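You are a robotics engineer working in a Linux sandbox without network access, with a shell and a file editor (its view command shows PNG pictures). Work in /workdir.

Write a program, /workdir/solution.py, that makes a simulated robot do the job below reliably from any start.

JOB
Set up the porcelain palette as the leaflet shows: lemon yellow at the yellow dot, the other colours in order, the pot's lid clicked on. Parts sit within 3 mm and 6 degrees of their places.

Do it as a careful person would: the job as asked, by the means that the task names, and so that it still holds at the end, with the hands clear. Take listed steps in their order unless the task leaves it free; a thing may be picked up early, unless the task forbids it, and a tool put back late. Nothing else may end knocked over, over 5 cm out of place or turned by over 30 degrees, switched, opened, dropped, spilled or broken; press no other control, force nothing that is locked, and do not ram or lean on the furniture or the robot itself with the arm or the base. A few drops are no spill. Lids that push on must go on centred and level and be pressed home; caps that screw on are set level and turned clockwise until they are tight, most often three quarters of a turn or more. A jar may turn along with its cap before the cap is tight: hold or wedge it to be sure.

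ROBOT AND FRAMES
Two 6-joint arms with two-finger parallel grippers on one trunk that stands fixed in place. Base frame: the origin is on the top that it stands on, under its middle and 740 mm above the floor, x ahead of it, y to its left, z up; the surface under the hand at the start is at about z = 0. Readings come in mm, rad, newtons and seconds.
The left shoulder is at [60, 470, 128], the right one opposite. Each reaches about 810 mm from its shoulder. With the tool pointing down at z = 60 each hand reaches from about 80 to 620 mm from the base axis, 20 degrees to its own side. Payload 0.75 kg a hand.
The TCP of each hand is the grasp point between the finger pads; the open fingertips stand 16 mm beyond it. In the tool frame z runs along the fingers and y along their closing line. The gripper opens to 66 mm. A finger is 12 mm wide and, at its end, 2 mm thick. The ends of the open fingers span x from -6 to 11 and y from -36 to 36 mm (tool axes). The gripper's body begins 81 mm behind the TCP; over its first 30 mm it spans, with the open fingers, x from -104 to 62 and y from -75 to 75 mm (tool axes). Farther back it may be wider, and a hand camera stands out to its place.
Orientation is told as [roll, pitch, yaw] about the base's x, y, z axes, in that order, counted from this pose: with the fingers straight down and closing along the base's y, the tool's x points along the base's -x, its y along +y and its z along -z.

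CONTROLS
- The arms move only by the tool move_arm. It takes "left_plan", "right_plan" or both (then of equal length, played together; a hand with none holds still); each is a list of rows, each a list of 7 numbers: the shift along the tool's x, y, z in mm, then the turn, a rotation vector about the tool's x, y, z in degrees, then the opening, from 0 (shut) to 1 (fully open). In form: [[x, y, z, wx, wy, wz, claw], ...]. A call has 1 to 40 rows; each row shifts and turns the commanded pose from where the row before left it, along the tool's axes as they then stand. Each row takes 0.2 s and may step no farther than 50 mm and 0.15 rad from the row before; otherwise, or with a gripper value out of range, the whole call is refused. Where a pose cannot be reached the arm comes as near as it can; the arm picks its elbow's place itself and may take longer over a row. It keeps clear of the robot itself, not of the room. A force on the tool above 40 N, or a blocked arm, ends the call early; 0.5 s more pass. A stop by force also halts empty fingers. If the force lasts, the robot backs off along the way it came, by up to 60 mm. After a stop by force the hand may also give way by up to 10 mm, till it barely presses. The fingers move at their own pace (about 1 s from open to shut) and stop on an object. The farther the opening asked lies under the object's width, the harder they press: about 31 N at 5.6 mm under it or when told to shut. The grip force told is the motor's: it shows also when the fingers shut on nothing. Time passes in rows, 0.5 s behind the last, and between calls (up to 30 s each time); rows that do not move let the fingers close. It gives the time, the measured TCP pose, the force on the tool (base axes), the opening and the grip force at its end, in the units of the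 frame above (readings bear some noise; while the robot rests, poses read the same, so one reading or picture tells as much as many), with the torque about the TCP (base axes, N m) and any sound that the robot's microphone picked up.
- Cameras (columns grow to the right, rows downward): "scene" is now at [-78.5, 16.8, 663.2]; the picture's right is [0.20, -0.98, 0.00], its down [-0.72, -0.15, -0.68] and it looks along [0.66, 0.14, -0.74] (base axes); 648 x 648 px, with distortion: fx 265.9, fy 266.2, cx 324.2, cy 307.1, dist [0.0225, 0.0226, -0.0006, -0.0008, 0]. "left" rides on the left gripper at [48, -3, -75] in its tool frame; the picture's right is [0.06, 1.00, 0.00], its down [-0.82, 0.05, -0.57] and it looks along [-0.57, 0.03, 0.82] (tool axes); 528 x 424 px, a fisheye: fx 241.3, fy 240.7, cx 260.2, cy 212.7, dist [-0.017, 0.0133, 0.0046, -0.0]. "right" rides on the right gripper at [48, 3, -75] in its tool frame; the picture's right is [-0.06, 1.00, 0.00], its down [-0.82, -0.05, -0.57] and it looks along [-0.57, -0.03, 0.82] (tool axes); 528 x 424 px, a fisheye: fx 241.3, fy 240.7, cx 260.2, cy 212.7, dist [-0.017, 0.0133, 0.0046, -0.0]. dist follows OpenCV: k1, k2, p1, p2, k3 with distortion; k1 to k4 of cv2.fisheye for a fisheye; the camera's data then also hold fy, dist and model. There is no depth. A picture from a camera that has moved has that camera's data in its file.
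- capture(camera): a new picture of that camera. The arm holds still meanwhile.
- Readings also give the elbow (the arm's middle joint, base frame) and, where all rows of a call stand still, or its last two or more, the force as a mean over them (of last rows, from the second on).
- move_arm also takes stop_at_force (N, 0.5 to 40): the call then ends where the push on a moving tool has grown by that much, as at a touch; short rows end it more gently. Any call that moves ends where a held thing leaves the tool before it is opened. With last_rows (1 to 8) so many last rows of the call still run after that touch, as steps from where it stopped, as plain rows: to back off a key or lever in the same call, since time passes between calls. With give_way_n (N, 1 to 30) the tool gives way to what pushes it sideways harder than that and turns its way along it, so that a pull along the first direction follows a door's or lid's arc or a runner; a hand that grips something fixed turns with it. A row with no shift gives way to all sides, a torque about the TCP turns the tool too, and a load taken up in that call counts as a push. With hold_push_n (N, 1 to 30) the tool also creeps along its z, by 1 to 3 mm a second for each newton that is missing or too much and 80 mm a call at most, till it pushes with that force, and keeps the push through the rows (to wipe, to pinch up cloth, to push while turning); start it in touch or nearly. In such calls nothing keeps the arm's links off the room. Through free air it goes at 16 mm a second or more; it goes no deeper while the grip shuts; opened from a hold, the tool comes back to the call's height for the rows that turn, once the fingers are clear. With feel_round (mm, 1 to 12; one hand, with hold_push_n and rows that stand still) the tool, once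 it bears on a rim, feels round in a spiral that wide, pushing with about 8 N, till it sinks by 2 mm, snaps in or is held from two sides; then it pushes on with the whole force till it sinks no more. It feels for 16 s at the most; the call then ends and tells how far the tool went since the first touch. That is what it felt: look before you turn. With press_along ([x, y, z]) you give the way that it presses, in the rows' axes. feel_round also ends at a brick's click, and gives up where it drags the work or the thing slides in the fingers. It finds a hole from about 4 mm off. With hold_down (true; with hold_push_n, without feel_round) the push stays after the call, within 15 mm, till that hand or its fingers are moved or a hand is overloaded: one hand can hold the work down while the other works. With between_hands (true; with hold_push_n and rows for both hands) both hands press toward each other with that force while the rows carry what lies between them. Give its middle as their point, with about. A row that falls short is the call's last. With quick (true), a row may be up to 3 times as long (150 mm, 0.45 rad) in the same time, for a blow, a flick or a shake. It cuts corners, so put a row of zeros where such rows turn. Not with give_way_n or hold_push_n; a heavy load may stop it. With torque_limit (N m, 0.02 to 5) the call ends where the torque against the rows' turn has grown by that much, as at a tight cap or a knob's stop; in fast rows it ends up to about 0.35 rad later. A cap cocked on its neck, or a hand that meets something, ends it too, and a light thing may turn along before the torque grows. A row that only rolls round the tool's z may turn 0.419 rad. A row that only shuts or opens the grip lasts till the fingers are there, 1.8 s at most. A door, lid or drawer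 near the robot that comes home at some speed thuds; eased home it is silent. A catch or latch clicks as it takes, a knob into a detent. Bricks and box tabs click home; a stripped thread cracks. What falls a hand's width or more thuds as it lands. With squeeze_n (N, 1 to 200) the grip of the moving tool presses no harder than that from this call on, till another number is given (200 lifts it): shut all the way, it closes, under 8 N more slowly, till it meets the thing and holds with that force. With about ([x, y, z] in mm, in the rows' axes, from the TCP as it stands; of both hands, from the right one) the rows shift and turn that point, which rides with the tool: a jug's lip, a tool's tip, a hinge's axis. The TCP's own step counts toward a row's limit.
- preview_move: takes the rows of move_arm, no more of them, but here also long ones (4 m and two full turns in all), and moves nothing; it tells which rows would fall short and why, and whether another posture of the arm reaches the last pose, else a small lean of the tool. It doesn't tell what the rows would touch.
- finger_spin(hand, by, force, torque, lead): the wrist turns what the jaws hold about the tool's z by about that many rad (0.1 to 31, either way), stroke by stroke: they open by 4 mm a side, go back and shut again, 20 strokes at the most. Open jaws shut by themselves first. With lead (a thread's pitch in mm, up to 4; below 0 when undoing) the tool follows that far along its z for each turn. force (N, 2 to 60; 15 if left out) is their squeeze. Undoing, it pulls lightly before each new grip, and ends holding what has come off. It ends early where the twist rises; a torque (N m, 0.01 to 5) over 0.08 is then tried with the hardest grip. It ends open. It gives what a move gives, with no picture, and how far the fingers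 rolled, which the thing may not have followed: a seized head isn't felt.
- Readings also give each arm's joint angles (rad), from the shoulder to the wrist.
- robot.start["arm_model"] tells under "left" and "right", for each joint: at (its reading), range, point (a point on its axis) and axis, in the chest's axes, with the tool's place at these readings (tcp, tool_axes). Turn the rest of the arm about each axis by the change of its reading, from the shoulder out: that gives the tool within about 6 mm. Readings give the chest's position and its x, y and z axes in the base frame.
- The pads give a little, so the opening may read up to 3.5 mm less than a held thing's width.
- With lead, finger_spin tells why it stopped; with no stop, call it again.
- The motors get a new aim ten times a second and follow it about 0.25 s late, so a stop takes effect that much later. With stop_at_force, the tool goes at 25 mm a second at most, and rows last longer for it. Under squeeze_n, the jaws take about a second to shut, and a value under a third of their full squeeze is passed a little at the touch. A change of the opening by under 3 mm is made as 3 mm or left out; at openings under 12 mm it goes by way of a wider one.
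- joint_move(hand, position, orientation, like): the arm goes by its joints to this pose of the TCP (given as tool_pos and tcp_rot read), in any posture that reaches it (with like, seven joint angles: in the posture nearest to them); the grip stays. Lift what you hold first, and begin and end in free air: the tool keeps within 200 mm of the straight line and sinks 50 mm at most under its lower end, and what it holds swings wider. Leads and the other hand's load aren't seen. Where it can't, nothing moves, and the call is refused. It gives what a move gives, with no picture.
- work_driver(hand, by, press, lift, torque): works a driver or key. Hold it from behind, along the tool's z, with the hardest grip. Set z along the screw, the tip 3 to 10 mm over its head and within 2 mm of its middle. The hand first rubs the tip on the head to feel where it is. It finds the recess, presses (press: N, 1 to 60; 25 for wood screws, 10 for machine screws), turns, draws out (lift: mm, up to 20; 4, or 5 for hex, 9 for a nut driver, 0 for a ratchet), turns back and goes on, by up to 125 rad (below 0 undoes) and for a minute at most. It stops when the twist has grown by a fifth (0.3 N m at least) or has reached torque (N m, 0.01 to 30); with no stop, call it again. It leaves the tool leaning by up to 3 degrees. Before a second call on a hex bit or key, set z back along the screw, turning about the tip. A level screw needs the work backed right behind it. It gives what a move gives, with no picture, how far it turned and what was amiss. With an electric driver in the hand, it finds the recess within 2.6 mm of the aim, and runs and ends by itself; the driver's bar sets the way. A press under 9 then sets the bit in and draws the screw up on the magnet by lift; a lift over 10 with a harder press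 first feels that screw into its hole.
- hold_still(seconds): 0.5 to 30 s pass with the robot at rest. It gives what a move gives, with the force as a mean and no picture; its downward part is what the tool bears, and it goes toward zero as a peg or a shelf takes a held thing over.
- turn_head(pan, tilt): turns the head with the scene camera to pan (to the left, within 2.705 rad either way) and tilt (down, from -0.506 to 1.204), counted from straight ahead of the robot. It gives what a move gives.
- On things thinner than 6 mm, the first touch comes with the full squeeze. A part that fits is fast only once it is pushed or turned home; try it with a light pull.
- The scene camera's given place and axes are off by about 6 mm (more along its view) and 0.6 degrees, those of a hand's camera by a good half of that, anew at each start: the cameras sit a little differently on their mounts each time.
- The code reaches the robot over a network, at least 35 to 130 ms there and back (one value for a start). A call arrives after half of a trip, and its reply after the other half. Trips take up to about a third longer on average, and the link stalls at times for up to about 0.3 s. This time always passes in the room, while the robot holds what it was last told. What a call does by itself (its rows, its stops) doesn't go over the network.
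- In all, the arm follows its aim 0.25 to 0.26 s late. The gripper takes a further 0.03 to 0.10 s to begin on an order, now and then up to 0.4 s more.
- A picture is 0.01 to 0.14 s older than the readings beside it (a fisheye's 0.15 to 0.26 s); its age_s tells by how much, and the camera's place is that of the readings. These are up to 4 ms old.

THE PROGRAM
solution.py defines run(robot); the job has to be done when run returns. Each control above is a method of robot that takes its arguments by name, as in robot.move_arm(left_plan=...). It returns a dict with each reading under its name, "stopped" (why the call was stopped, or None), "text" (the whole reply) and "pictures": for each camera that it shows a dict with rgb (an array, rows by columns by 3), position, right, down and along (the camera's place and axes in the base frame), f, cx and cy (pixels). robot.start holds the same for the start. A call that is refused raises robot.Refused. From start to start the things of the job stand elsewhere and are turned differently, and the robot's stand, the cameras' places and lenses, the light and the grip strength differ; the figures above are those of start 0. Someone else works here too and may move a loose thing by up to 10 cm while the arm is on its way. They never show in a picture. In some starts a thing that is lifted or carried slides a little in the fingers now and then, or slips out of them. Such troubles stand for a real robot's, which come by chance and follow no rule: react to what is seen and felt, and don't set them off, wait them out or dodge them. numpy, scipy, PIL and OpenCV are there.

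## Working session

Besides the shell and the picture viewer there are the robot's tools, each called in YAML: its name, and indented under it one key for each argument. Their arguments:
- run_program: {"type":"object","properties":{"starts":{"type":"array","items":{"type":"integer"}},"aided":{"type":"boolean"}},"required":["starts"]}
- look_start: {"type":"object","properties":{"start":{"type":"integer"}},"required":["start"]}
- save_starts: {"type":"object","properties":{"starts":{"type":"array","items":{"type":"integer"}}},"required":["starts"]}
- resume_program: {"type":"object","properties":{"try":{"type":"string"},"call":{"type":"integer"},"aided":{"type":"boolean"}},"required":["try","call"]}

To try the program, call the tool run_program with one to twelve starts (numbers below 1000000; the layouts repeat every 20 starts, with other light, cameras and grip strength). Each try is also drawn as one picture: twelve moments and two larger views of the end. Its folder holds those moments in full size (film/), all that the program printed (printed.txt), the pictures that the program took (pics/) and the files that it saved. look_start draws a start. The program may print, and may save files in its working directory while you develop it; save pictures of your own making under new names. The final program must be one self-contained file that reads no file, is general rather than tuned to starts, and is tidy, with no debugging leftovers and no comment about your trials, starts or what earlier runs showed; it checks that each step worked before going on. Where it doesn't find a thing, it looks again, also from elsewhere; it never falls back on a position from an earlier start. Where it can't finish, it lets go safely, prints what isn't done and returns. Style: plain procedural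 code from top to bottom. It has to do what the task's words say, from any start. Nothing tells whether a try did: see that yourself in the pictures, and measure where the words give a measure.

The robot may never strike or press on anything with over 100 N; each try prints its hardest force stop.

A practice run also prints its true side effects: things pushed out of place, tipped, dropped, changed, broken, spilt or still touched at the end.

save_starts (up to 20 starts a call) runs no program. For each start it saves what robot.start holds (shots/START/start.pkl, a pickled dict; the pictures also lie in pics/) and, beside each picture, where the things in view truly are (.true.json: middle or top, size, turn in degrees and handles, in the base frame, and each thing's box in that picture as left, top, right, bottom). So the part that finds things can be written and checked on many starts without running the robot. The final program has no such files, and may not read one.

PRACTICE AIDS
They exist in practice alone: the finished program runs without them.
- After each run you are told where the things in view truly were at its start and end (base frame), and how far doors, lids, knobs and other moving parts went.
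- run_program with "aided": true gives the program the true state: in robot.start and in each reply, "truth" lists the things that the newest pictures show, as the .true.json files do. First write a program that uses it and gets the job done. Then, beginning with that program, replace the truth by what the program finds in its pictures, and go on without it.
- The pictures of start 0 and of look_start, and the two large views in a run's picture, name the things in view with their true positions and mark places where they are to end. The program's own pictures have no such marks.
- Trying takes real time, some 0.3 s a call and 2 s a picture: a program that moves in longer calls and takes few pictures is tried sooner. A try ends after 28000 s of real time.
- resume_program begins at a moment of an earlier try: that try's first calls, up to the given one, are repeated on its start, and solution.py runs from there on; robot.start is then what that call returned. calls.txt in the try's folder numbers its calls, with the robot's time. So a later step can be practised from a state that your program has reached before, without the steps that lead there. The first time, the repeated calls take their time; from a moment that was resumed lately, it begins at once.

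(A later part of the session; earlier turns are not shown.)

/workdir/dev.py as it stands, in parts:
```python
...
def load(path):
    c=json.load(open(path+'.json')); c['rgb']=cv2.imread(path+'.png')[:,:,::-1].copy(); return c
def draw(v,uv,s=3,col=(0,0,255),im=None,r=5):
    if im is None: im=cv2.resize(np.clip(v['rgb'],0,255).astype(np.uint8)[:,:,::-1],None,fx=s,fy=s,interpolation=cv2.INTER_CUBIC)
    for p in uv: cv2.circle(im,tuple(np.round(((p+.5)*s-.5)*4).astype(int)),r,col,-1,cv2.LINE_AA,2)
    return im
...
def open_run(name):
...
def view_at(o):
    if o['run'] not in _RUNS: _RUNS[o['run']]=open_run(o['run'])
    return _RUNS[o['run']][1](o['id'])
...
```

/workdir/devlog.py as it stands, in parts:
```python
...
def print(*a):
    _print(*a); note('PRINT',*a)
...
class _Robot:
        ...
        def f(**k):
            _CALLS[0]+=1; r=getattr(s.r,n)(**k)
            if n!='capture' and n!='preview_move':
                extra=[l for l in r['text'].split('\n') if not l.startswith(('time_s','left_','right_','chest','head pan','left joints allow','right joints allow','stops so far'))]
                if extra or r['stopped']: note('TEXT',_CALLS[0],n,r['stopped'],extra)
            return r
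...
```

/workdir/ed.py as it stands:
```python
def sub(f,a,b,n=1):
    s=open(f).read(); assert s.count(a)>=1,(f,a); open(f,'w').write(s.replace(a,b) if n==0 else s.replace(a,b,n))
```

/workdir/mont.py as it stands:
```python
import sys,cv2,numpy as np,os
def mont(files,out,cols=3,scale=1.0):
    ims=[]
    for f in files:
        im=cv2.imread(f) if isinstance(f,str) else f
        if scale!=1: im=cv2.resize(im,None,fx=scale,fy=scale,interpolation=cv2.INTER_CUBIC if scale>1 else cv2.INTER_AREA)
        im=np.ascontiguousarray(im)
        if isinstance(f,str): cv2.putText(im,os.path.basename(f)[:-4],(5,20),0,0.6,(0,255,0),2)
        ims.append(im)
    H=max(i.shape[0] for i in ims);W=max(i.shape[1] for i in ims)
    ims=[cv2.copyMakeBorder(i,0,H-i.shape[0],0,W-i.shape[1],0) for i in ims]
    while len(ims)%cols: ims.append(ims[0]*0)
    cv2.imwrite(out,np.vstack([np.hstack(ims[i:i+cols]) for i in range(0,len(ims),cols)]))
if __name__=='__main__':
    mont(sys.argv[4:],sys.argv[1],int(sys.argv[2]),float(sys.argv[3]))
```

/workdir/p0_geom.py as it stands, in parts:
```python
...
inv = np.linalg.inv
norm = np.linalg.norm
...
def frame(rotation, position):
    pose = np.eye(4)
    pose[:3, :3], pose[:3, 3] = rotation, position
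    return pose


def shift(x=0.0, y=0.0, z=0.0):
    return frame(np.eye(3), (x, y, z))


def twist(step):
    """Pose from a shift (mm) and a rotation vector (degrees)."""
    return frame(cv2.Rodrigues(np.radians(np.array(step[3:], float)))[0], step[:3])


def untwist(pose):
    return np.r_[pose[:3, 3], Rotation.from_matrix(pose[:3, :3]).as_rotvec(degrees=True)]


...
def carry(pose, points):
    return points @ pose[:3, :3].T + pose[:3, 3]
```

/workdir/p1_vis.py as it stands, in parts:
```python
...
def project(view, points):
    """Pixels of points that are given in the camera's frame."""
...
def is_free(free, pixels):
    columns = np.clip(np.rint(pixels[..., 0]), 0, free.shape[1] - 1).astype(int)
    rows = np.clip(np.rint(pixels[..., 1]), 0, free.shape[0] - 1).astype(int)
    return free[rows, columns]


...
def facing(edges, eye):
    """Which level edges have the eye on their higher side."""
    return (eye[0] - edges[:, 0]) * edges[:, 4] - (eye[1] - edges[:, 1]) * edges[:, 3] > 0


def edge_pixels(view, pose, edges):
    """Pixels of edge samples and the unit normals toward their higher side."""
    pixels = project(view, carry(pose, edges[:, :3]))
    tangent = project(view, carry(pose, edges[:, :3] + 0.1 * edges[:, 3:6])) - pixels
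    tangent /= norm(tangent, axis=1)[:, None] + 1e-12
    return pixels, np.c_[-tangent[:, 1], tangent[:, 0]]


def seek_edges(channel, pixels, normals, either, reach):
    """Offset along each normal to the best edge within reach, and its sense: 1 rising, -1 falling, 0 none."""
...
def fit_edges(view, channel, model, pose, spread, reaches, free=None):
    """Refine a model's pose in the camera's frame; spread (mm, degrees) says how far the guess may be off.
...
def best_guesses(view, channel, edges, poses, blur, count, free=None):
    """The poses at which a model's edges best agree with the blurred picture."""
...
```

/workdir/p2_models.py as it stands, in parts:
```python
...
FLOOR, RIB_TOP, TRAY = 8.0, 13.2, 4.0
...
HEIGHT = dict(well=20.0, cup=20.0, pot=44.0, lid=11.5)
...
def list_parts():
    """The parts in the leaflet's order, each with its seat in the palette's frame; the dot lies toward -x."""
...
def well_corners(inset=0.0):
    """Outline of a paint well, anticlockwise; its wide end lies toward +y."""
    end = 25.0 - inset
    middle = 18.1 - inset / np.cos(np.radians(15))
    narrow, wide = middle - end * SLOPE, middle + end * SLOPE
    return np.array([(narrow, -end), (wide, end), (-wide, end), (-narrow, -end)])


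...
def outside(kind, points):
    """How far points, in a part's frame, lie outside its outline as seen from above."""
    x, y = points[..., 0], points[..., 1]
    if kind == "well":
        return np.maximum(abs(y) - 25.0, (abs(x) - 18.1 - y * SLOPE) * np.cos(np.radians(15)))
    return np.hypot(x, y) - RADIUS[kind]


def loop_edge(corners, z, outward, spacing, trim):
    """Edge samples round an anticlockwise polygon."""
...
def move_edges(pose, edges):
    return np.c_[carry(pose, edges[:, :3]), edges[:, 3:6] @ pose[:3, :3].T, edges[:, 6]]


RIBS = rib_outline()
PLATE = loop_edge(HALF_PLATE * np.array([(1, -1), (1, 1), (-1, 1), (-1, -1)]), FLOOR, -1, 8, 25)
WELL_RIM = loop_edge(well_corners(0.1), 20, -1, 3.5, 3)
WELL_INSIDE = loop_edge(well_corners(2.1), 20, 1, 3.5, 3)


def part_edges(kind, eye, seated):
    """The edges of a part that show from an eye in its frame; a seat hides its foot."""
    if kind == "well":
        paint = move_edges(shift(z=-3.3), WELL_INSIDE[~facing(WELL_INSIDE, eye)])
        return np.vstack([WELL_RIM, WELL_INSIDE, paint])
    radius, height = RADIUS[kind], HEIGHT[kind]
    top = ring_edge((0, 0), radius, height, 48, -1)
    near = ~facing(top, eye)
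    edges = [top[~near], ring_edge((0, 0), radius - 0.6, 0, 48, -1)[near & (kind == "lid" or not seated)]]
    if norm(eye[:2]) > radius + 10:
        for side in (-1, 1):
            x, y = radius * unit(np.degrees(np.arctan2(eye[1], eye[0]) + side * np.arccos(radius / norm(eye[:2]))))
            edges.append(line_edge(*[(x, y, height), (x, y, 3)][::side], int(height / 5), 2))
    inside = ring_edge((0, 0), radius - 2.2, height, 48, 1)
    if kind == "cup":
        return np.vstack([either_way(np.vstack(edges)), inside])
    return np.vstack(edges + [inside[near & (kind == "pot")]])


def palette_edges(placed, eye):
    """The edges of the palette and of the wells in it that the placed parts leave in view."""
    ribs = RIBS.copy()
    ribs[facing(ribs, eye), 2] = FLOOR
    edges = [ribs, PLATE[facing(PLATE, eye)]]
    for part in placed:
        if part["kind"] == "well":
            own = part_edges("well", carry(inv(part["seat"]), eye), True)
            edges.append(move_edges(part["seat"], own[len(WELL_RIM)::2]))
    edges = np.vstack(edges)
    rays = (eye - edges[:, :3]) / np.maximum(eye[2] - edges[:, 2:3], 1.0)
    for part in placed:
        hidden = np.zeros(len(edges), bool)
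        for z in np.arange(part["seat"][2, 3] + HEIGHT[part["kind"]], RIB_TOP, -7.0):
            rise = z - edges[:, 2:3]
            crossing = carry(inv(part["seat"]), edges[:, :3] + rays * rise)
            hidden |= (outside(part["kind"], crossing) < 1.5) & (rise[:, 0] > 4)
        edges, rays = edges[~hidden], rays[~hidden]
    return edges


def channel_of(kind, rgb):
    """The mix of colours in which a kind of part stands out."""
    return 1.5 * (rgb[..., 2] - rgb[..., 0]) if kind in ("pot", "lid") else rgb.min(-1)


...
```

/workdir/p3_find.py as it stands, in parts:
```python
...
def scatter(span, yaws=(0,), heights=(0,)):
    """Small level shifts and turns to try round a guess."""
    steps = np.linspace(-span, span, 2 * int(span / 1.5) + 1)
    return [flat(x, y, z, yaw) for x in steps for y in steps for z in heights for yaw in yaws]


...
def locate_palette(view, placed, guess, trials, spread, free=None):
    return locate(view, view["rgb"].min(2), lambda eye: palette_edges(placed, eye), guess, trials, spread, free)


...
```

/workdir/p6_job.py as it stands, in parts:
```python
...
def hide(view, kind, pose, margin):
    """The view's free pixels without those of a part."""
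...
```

View /workdir/v/a.png

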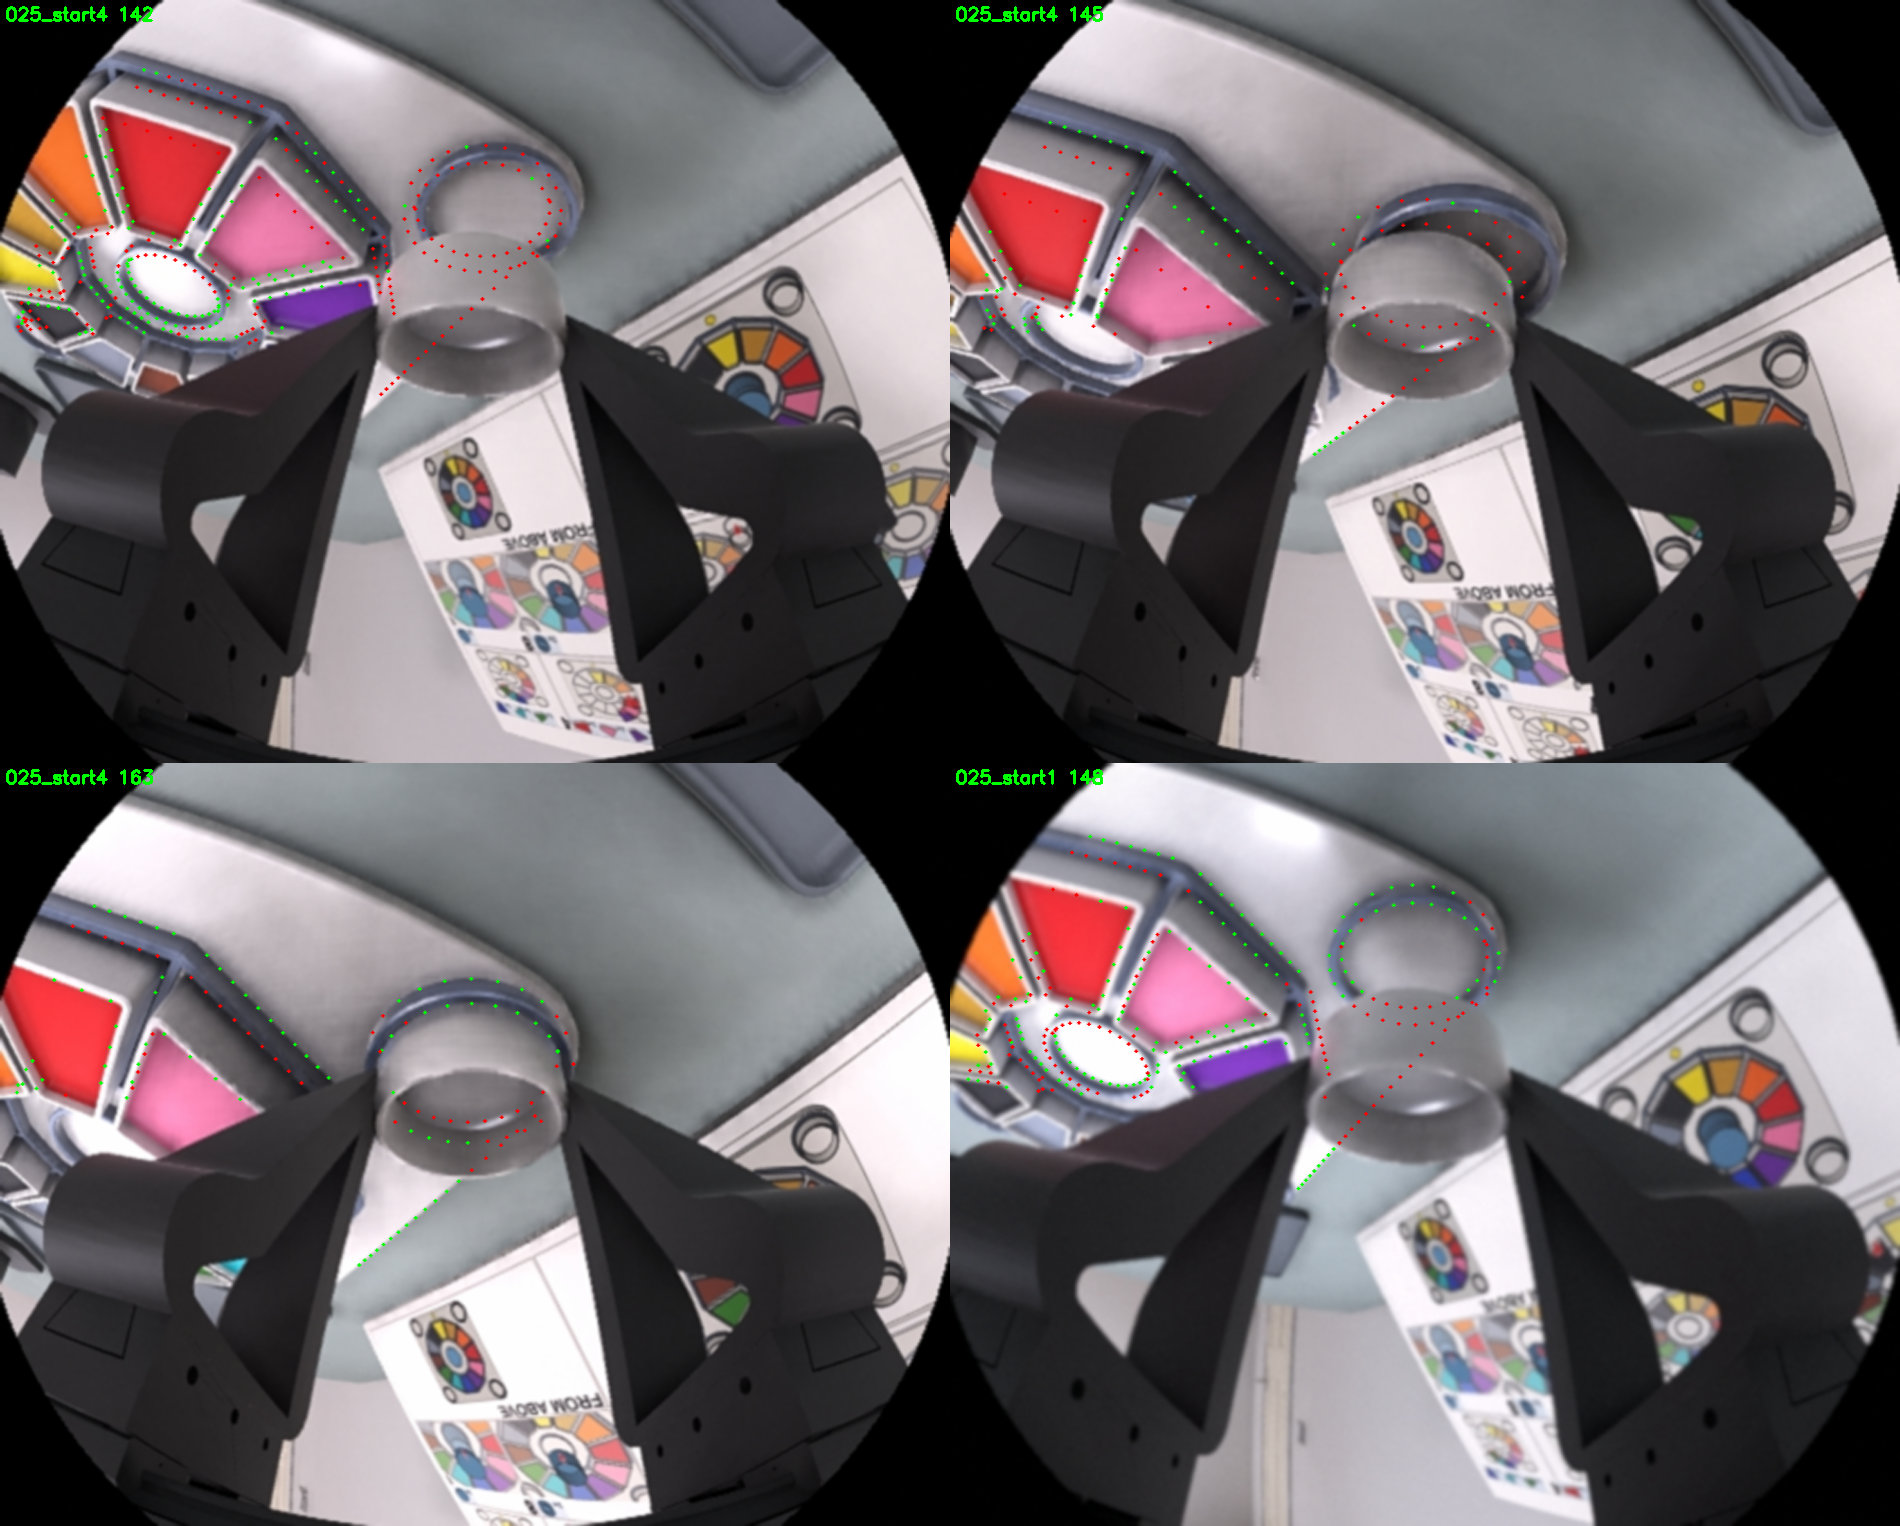

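```bash
cd /workdir && cat > mkpal.py <<'E'
from dev import *
out=[]
P={p['name']:p for p in list_parts()}
for r in sys.argv[1:]:
    L,view=open_run(r);H={l[1]:l for l in L if l[0]=='hand'};lastpart=None;n=0
    for k,l in enumerate(L):
        if l[0]=='part': lastpart=l
        if l[0]=='note' and l[1][0]=='=====': name=l[1][1]
        if l[0]=='note' and l[1][0]=='gripped': n=0
        if l[0]=='palette' and l[1] in H:
            held=lastpart[1]==l[1]
            out.append(dict(run=r,id=l[1],name=name,placed=l[2],guess=l[3],old=l[4],first=n==0,hide=lastpart[3] if held else l[3]@P[name]['seat']));n+=1
pickle.dump(out,open('pal.pkl','wb'));print(len(out))
E
python mkpal.py 023_start0 025_start1 025_start2 025_start3 025_start4
python - <<'E'
from ed import sub
s=open('p2_models.py').read()
i=s.index('def palette_edges'); j=s.index('def channel_of')
s=s[:i]+'''def palette_edges(placed, eye):
    """The edges of the palette and of the wells in it that show well from an eye in its frame."""
    ribs = RIBS.copy()
    ribs[facing(ribs, eye), 2] = FLOOR
    paints = []
    for part in placed:
        ribs = ribs[outside(part["kind"], carry(inv(part["seat"]), ribs[:, :3])) > 2.2]
        if part["kind"] == "well":
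            near = facing(WELL_INSIDE, carry(inv(part["seat"]), eye))
            paints.append(move_edges(part["seat"], np.vstack([WELL_INSIDE[near], WELL_PAINT[~near]])))
    edges = np.vstack([ribs, PLATE[facing(PLATE, eye)], *paints])
    rays = (eye - edges[:, :3]) / np.maximum(eye[2] - edges[:, 2:3], 1.0)
    shown = norm(rays[:, :2], axis=1) < GRAZE
    for part in placed:
        for z in np.arange(part["seat"][2, 3] + HEIGHT[part["kind"]], RIB_TOP, -7.0):
            rise = z - edges[:, 2:3]
            crossing = carry(inv(part["seat"]), edges[:, :3] + rays * rise)
            shown &= (outside(part["kind"], crossing) > 1.5) | (rise[:, 0] < 4)
    return edges[shown]


GRAZE = 2.0


'''+s[j:]
open('p2_models.py','w').write(s)
sub('p2_models.py','''WELL_INSIDE = loop_edge(well_corners(2.1), 20, 1, 3.5, 3)
''','''WELL_INSIDE = loop_edge(well_corners(2.1), 20, 1, 3.5, 3)
WELL_PAINT = loop_edge(well_corners(2.1), 16.7, 1, 3.5, 3)
''')
sub('p2_models.py','''        paint = move_edges(shift(z=-3.3), WELL_INSIDE[~facing(WELL_INSIDE, eye)])
        return np.vstack([WELL_RIM, WELL_INSIDE, paint])''','''        return np.vstack([WELL_RIM, WELL_INSIDE, WELL_PAINT[~facing(WELL_PAINT, eye)]])''')
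E
cat > t28.py <<'E'
from dev import *
import dev
D=pickle.load(open('pal.pkl','rb'));P={p['name']:p for p in list_parts()}
def prep(o):
    v=view_at(o);return v,[P[n] for n in o['placed']],hide(v,P[o['name']]['kind'],o['hide'],6)
if __name__=='__main__':
  for g in(9,2,1.5,1.2):
    dev.GRAZE=g;R=[];t=time.time()
    for o in D[::5]:
        v,pl,fr=prep(o);p,h,s=locate_palette(v,pl,o['old'][0],[],[2,2,2,1,1,1],fr);seat=P[o['name']]['seat']
        R.append((o['old'][2],s,h,norm((p@seat-o['old'][0]@seat)[:3,3])))
    print(g,np.percentile(R,[0,5,25,50,95,100],axis=0).T,time.time()-t)
E
python t28.py
```

```text
559
9 [[  0.55   0.63   0.73   0.78   0.89   0.94]
 [  0.52   0.68   0.76   0.81   0.89   0.94]
 [ 64.   123.2  205.5  268.5  393.05 434.  ]
 [  0.     0.01   0.05   0.09   0.95   6.55]] 5.045427322387695
2 [[  0.55   0.63   0.73   0.78   0.89   0.94]
 [  0.52   0.65   0.76   0.81   0.9    0.94]
 [ 47.   105.6  192.75 254.   393.05 434.  ]
 [  0.     0.01   0.05   0.1    1.16   6.55]] 4.956255674362183
1.5 [[  0.55   0.63   0.73   0.78   0.89   0.94]
 [  0.48   0.61   0.77   0.82   0.91   0.94]
 [ 26.    80.6  148.5  228.   386.7  425.  ]
 [  0.     0.02   0.05   0.12   1.31   6.68]] 4.718865633010864
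1.2 [[  0.55   0.63   0.73   0.78   0.89   0.94]
 [  0.6    0.66   0.77   0.82   0.92   0.96]
 [ 21.    56.   105.   176.   344.25 398.  ]
 [  0.02   0.03   0.08   0.17   1.08   6.62]] 4.737686395645142
```

```bash
cd /workdir && cat > t29.py <<'E'
from t28 import *
def pic(o,p,s=1.5):
    v,pl,fr=prep(o);T=inv(v['pose'])@p;E=palette_edges(pl,inv(T)[:3,3]);uv,n=edge_pixels(v,T,E)
    d,ok=seek_edges(v['rgb'].min(2),uv,n,E[:,6],2);ok=(ok!=0)&(abs(d)<.9);f=is_free(fr,uv)
    im=draw(v,uv[ok&f],s,(0,255,0),r=6);im=draw(v,uv[~ok&f],s,(0,0,255),im,r=6);cv2.putText(im,f"{o['run']} {o['id']} {ok[f].mean():.2f}",(5,20),0,.6,(0,255,0),2);return im[:int(300*s)]
if __name__=='__main__':
    ims=[]
    for r,i in(('025_start1',148),('025_start2',129),('025_start2',134),('025_start4',163),('025_start4',11),('025_start1',161)):
        o=[o for o in D if o['run']==r and o['id']==i][0];v,pl,fr=prep(o)
        p=max((locate_palette(v,pl,o['old'][0]@twist(np.random.randn(6)*[2,2,2,1,1,1]),[],[3,3,3,2,2,2],fr) for _ in range(20)),key=lambda f:f[1])[0]
        ims.append(pic(o,p,1.9))
    mont(ims,'v/a.png',2)
E
python t29.py
```

```text
(no output)
```

View /workdir/v/a.png

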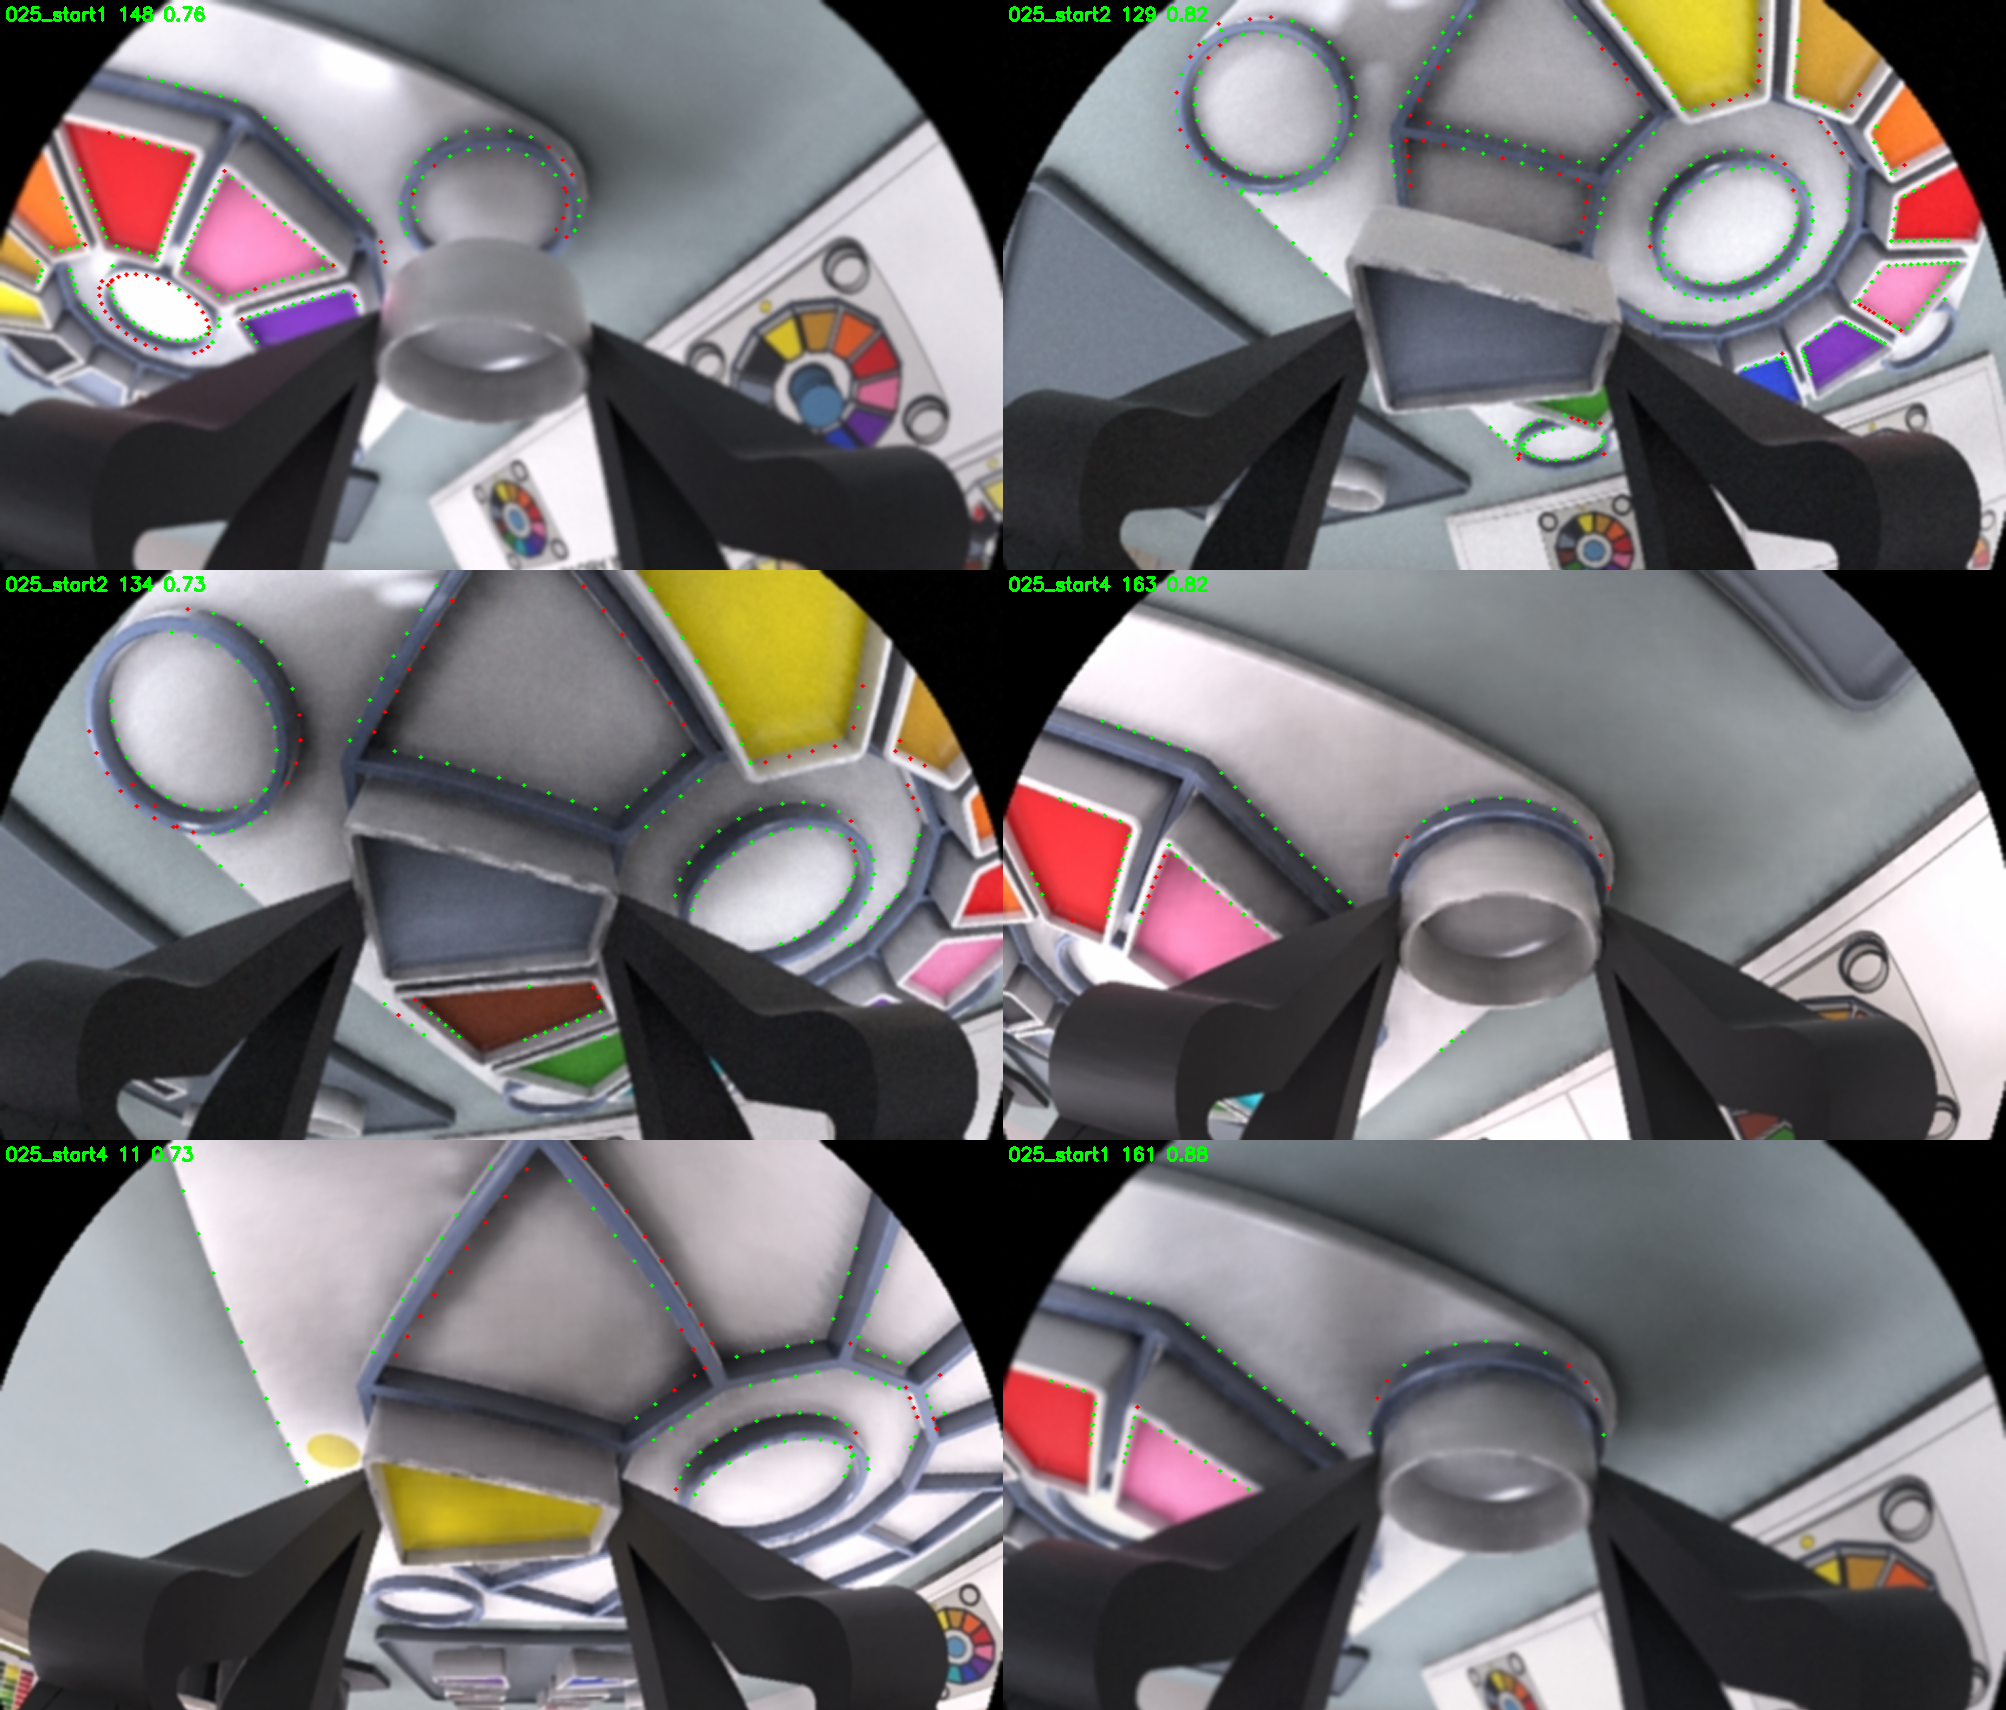

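```bash
cd /workdir && cat > t30.py <<'E'
from t28 import *
rng=np.random.default_rng(1)
X=[o for o in D if o['first']]
X=[o for k,o in enumerate(X) if P[o['name']]['kind']!='well' or k%3==0]
def fit(v,pl,fr,pivot,pose,spread,reaches=(7,5,4,3,2,2)):
    model=lambda eye: move_edges(inv(pivot),palette_edges(pl,carry(pivot,eye)))
    return fit_edges(v,v['rgb'].min(2),model,pose,spread,reaches,fr)
if __name__=='__main__':
    for o in X:
        v,pl,fr=prep(o);pv=shift(*P[o['name']]['seat'][:3,3]);g=inv(v['pose'])@o['old'][0]@pv;best=fit(v,pl,fr,pv,g,[5,5,5,3,3,3])
        for k in range(40):
            f=fit(v,pl,fr,pv,best[0]@twist(rng.normal(size=6)*[4,4,4,1.5,1.5,1.5]),[5,5,5,3,3,3])
            if f[1]>best[1]: best=f
        o['ref']=v['pose']@best[0];o['hits']=best[1:]
        d=untwist(inv(g)@best[0])
        if norm(d[:3])>1: print(o['run'],o['id'],o['name'],d,best[1:],o['old'][1:])
        o['err']=untwist(inv(o['ref'])@o['guess']@pv)
    print(np.std([o['err'] for o in X],0),abs(np.array([o['err'] for o in X])).max(0),len(X))
    pickle.dump(X,open('palref.pkl','wb'))
E
time python t30.py
```

```text
025_start2 180 cup 2 [-0.88  0.13  0.78  0.17  2.66  0.14] (246, 288) (153, 0.6144578313253012)
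025_start2 199 cup 4 [-0.23 -0.29  1.26 -0.19 -0.28 -0.04] (196, 247) (134, 0.638095238095238)
025_start2 210 pot [-0.24  0.54  1.68  0.38 -0.    0.14] (279, 364) (201, 0.7003484320557491)
025_start4 142 cup 1 [ 1.97  5.45  3.54 -0.09 -0.17 -0.43] (213, 257) (162, 0.5806451612903226)
[2.01 1.03 1.66 1.11 1.37 1.9 ] [9.3  2.97 4.6  2.16 2.83 3.9 ] 53
real	1m3.193s
user	1m3.108s
sys	0m0.163s
```

```bash
cd /workdir && cat > t31.py <<'E'
from t30 import *
X=pickle.load(open('palref.pkl','rb'));X=[o for k,o in enumerate(X) if P[o['name']]['kind']!='well' or k%2==0]
SP=np.array([5,5,5,3,3,3.])
def search(v,pl,fr,pv,g,trials,blur,top,hop,reaches,rounds=2):
    E=move_edges(inv(pv),palette_edges(pl,carry(pv@inv(g),np.zeros(3))));E=E[is_free(fr,project(v,carry(g,E[:,:3])))] if VIS else E
    G=[g]+best_guesses(v,v['rgb'].min(2),E[::1+len(E)//250],g@trials,blur,top,fr)
    best=max((fit(v,pl,fr,pv,p,SP,reaches) for p in G),key=lambda f:f[1]);n=len(G)
    for _ in range(rounds if hop else 0):
        f=max((fit(v,pl,fr,pv,best[0]@twist(s*SP*hop),SP,reaches) for s in np.r_[np.eye(6),-np.eye(6)]),key=lambda f:f[1]);n+=12
        if f[1]<=best[1]*1.03: break
        best=f
    return best,n
R0=(7,5,4,3,2,2);R1=(14,10,7,5,3,2,2)
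old=np.array(scatter(24,(-4,0,4)));r=np.random.default_rng(0)
rand=np.array([twist(x) for x in r.normal(size=(4000,6))*[9,9,4,1.5,1.5,2.5]])
C=dict(A=(old,1.5,5,0,R0),A1=(old,1.5,5,0,R1),B=(old,1.5,5,.8,R0),C=(rand,2.5,8,0,R0),C1=(rand,2.5,8,0,R1),C2=(rand,4,8,0,R1),C3=(rand,2.5,8,.8,R1),C4=(rand,2.5,16,0,R1))
VIS=True
for name in sys.argv[1:]:
    rng=np.random.default_rng(2);bad=[];t=time.time();N=0
    for o in X:
        v,pl,fr=prep(o);pv=shift(*P[o['name']]['seat'][:3,3]);ref=inv(v['pose'])@o['ref']
        for k in range(2):
            b,n=search(v,pl,fr,pv,ref@twist(rng.normal(size=6)*[7,7,3,1.5,1.5,2]),*C[name]);d=untwist(inv(ref)@b[0]);N+=n
            if norm(d[:2])>1 or abs(d[2])>1.5: bad.append((o['name'],round(float(norm(d[:3])),1),round(b[1]/b[2],2)))
    print(name,len(bad),'of',2*len(X),bad,round((time.time()-t)/2/len(X),2),N/2/len(X),flush=True)
E
(python t31.py A A1 B C > o1.txt &  python t31.py C1 C2 C3 C4 > o2.txt; wait); cat o1.txt o2.txt
```

```text
A 6 of 86 [('cup 3', 7.1, 0.5), ('cup 4', 1.6, 0.7), ('cup 1', 4.0, 0.56), ('cup 1', 7.2, 0.51), ('cup 2', 9.0, 0.51), ('cup 3', 1.1, 0.47)] 0.4 6.0
A1 1 of 86 [('cup 1', 3.0, 0.59)] 0.43 6.0
B 0 of 86 [] 0.73 19.25581395348837
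C 0 of 86 [] 0.51 9.0
C1 0 of 86 [] 0.58 9.0
C2 0 of 86 [] 0.57 9.0
C3 0 of 86 [] 0.92 21.0
C4 0 of 86 [] 0.81 17.0
```

```bash
cd /workdir && ls && wc -l p*.py && cat build.sh && cat p0_geom.py p1*.py
```

```text
build.sh
cal.py
ctx.sh
dev.py
devlog.py
ed.py
exp.py
exp2.py
fingers.pkl
mkpal.py
mkset.py
mont.py
o1.txt
o2.txt
p0_geom.py
p1_vis.py
p2_models.py
p3_find.py
p4_motion.py
p5_plan.py
p6_job.py
pal.pkl
palref.pkl
pics
plot.py
runs
seated.pkl
set.pkl
sheet.py
shots
solution.py
start0
t1.py
t10.py
t11.py
t12.py
t13.py
t14.py
t15.py
t16.py
t17.py
t18.py
t19.py
t2.py
t20.py
t21.py
t22.py
t23.py
t24.py
t25.py
t26.py
t27.py
t28.py
t29.py
t3.py
t30.py
t31.py
t4.py
t5.py
t6.py
t7.py
t8.py
t9.py
tail.py
v
   58 p0_geom.py
  144 p1_vis.py
  156 p2_models.py
  146 p3_find.py
  221 p4_motion.py
  122 p5_plan.py
  394 p6_job.py
   13 plot.py
 1254 total
cat p[0-9]_*.py "$@" > solution.py
import cv2
import numpy as np
from scipy.ndimage import map_coordinates
from scipy.optimize import linear_sum_assignment
from scipy.spatial.transform import Rotation

inv = np.linalg.inv
norm = np.linalg.norm
DOWN = np.diag([-1.0, 1.0, -1.0, 1.0])


def frame(rotation, position):
    pose = np.eye(4)
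    pose[:3, :3], pose[:3, 3] = rotation, position
    return pose


def shift(x=0.0, y=0.0, z=0.0):
    return frame(np.eye(3), (x, y, z))


def twist(step):
    """Pose from a shift (mm) and a rotation vector (degrees)."""
    return frame(cv2.Rodrigues(np.radians(np.array(step[3:], float)))[0], step[:3])


def untwist(pose):
    return np.r_[pose[:3, 3], Rotation.from_matrix(pose[:3, :3]).as_rotvec(degrees=True)]


def flat(x, y, z, yaw):
    return twist([x, y, z, 0, 0, yaw])


def yaw_of(pose):
    return np.degrees(np.arctan2(pose[1, 0] - pose[0, 1], pose[0, 0] + pose[1, 1]))


def upright(pose):
    return flat(*pose[:3, 3], yaw_of(pose))


def tilt_of(pose):
    return np.degrees(np.arccos(np.clip(pose[2, 2], -1, 1)))


def wrap(angle, period=360.0):
    return (angle + period / 2) % period - period / 2


def unit(angle):
    return np.array([np.cos(np.radians(angle)), np.sin(np.radians(angle))])


def carry(pose, points):
    return points @ pose[:3, :3].T + pose[:3, 3]


# ---------------------------------------------------------------- pictures and edge fitting

def make_view(picture):
    """A picture with its lens, its nominal pose and the channels that edges are sought in."""
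    rgb = cv2.GaussianBlur(np.asarray(picture["rgb"], np.float32), (0, 0), 0.7)
    axes = np.array([picture["right"], picture["down"], picture["along"]], float).T
    rows, columns = np.indices(rgb.shape[:2])
    free = (columns > 3) & (columns < rgb.shape[1] - 4) & (rows > 3) & (rows < rgb.shape[0] - 4)
    if picture["model"] == "fisheye":
        free &= np.hypot(columns - picture["cx"], rows - picture["cy"]) < 1.05 * picture["f"]
    view = {key: picture[key] for key in ("f", "fy", "cx", "cy", "dist", "model")}
    white = np.percentile(rgb[free], 96, axis=0)
    view.update(rgb=rgb, free=free, white=white, pose=frame(Rotation.from_matrix(axes).as_matrix(), picture["position"]))
    return view


def project(view, points):
    """Pixels of points that are given in the camera's frame."""
    x, y, z = points[..., 0], points[..., 1], points[..., 2]
    k = view["dist"]
    if view["model"] == "fisheye":
        radius = np.hypot(x, y) + 1e-9
        angle = np.arctan2(radius, z)
        square = angle * angle
        scale = angle * (1 + square * (k[0] + square * (k[1] + square * (k[2] + square * k[3])))) / radius
        u, v = x * scale, y * scale
    else:
        x, y = x / np.maximum(z, 1e-3), y / np.maximum(z, 1e-3)
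        square = x * x + y * y
        scale = 1 + square * (k[0] + square * (k[1] + square * k[4]))
        u = x * scale + 2 * k[2] * x * y + k[3] * (square + 2 * x * x)
        v = y * scale + 2 * k[3] * x * y + k[2] * (square + 2 * y * y)
    return np.stack([view["f"] * u + view["cx"], view["fy"] * v + view["cy"]], -1)


def pixels_at(image, pixels):
    """Bilinear samples of an image at an (n, m, 2) array of pixels."""
    pixels = np.clip(pixels, -1e4, 1e4).astype(np.float32)
    return cv2.remap(image, pixels, None, cv2.INTER_LINEAR, borderMode=cv2.BORDER_REPLICATE)


def is_free(free, pixels):
    columns = np.clip(np.rint(pixels[..., 0]), 0, free.shape[1] - 1).astype(int)
    rows = np.clip(np.rint(pixels[..., 1]), 0, free.shape[0] - 1).astype(int)
    return free[rows, columns]


def line_edge(start, end, count, trim=0.0):
    """Edge samples (point, tangent, 0); seen from above, the channel is higher to the right of the tangent."""
    start, end = np.array(start, float), np.array(end, float)
    length = norm(end - start)
    tangent = (end - start) / length
    points = start + np.linspace(trim, length - trim, count)[:, None] * tangent
    return np.c_[points, np.tile(tangent, (count, 1)), np.zeros(count)]


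def ring_edge(centre, radius, z, count, outward):
    """Edge samples on a level circle; outward is +1 where the channel is higher outside."""
    cos, sin = unit((np.arange(count) + 0.5) * 360 / count)
    return np.c_[centre[0] + radius * cos, centre[1] + radius * sin, np.full(count, float(z)),
                 -sin * outward, cos * outward, np.zeros((count, 2))]


def either_way(edges):
    """Mark edge samples as an outline, against which the background may be higher or lower."""
    return np.c_[edges[:, :6], np.ones(len(edges))]


def facing(edges, eye):
    """Which level edges have the eye on their higher side."""
    return (eye[0] - edges[:, 0]) * edges[:, 4] - (eye[1] - edges[:, 1]) * edges[:, 3] > 0


def edge_pixels(view, pose, edges):
    """Pixels of edge samples and the unit normals toward their higher side."""
    pixels = project(view, carry(pose, edges[:, :3]))
    tangent = project(view, carry(pose, edges[:, :3] + 0.1 * edges[:, 3:6])) - pixels
    tangent /= norm(tangent, axis=1)[:, None] + 1e-12
    return pixels, np.c_[-tangent[:, 1], tangent[:, 0]]


def seek_edges(channel, pixels, normals, either, reach):
    """Offset along each normal to the best edge within reach, and its sense: 1 rising, -1 falling, 0 none."""
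    steps = np.arange(-reach - 1, reach + 1.01, 0.5)
    line = pixels[:, None] + normals[:, None] * steps[None, :, None]
    across = np.c_[-normals[:, 1], normals[:, 0]][:, None]
    profile = sum(pixels_at(channel, line + across * side) for side in (-1.5, 0, 1.5)) / 3
    rise = profile[:, 2:] - profile[:, :-2]
    slope = np.where(either[:, None], abs(rise), rise)
    before, peak, after, steps = slope[:, :-2], slope[:, 1:-1], slope[:, 2:], steps[2:-2]
    merit = peak * (peak >= before) * (peak >= after) * (peak > 2) / (1 + (steps / reach) ** 2)
    at = np.arange(len(pixels)), merit.argmax(1)
    bend = np.minimum(before[at] - 2 * peak[at] + after[at], -1e-6)
    offsets = steps[at[1]] + np.clip(0.25 * (before[at] - after[at]) / bend, -0.5, 0.5)
    return offsets, np.sign(rise[:, 1:-1][at]) * (merit[at] > 0)


def fit_edges(view, channel, model, pose, spread, reaches, free=None):
    """Refine a model's pose in the camera's frame; spread (mm, degrees) says how far the guess may be off.

    Gives the pose, the number of samples that lie on an edge and the number of samples in view.
    """
    free = view["free"] if free is None else free
    guess, swell = pose, 0.0
    stiffness = 1 / np.r_[spread, 0.3] ** 2
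    nudges = [twist(0.01 * row) for row in np.eye(6)]
    for reach in reaches:
        edges = model(inv(pose)[:3, 3])
        pixels, normals = edge_pixels(view, pose, edges)
        shown = is_free(free, pixels)
        if shown.sum() < 8:
            return guess, 0, 1
        edges, pixels, normals = edges[shown], pixels[shown], normals[shown]
        offsets, sense = seek_edges(channel, pixels, normals, edges[:, 6], reach)
        target = pixels + normals * offsets[:, None]
        slopes = [((project(view, carry(pose @ nudge, edges[:, :3])) - pixels) * normals).sum(1) / 0.01
                  for nudge in nudges]
        jacobian = np.c_[np.array(slopes).T, sense]
        for scale in (reach / 2, reach / 4, reach / 5):
            miss = ((target - project(view, carry(pose, edges[:, :3]))) * normals).sum(1) - swell * sense
            weight = abs(sense) / (1 + (miss / scale) ** 2) / max(1.0, reach / 3) ** 2
            pull = jacobian.T @ (weight * miss) - stiffness * np.r_[untwist(inv(guess) @ pose), swell]
            step = np.linalg.solve(jacobian.T @ (jacobian * weight[:, None]) + np.diag(stiffness), pull)
            pose, swell = pose @ twist(step[:6]), swell + step[6]
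    return pose, int(abs(sense) @ (abs(miss) < 0.9)), len(edges)


def best_guesses(view, channel, edges, poses, blur, count, free=None):
    """The poses at which a model's edges best agree with the blurred picture."""
    free = view["free"] if free is None else free
    soft = cv2.GaussianBlur(channel, (0, 0), blur)
    slope = np.dstack([cv2.Sobel(soft, -1, 1, 0), cv2.Sobel(soft, -1, 0, 1)])
    size = norm(slope, axis=2, keepdims=True)
    slope *= free[..., None] / (size + np.percentile(size, 75) + 1e-3)
    poses = np.array(poses)
    ends = [project(view, np.einsum("kij,nj->kni", poses[:, :3, :3], points) + poses[:, None, :3, 3])
            for points in (edges[:, :3], edges[:, :3] + 0.1 * edges[:, 3:6])]
    tangent = ends[1] - ends[0]
    tangent /= norm(tangent, axis=2, keepdims=True) + 1e-12
    seen = pixels_at(slope.astype(np.float32), ends[0])
    merit = seen[..., 1] * tangent[..., 0] - seen[..., 0] * tangent[..., 1]
    return list(poses[np.argsort(-np.where(edges[:, 6], abs(merit), merit).sum(1))[:count]])
```

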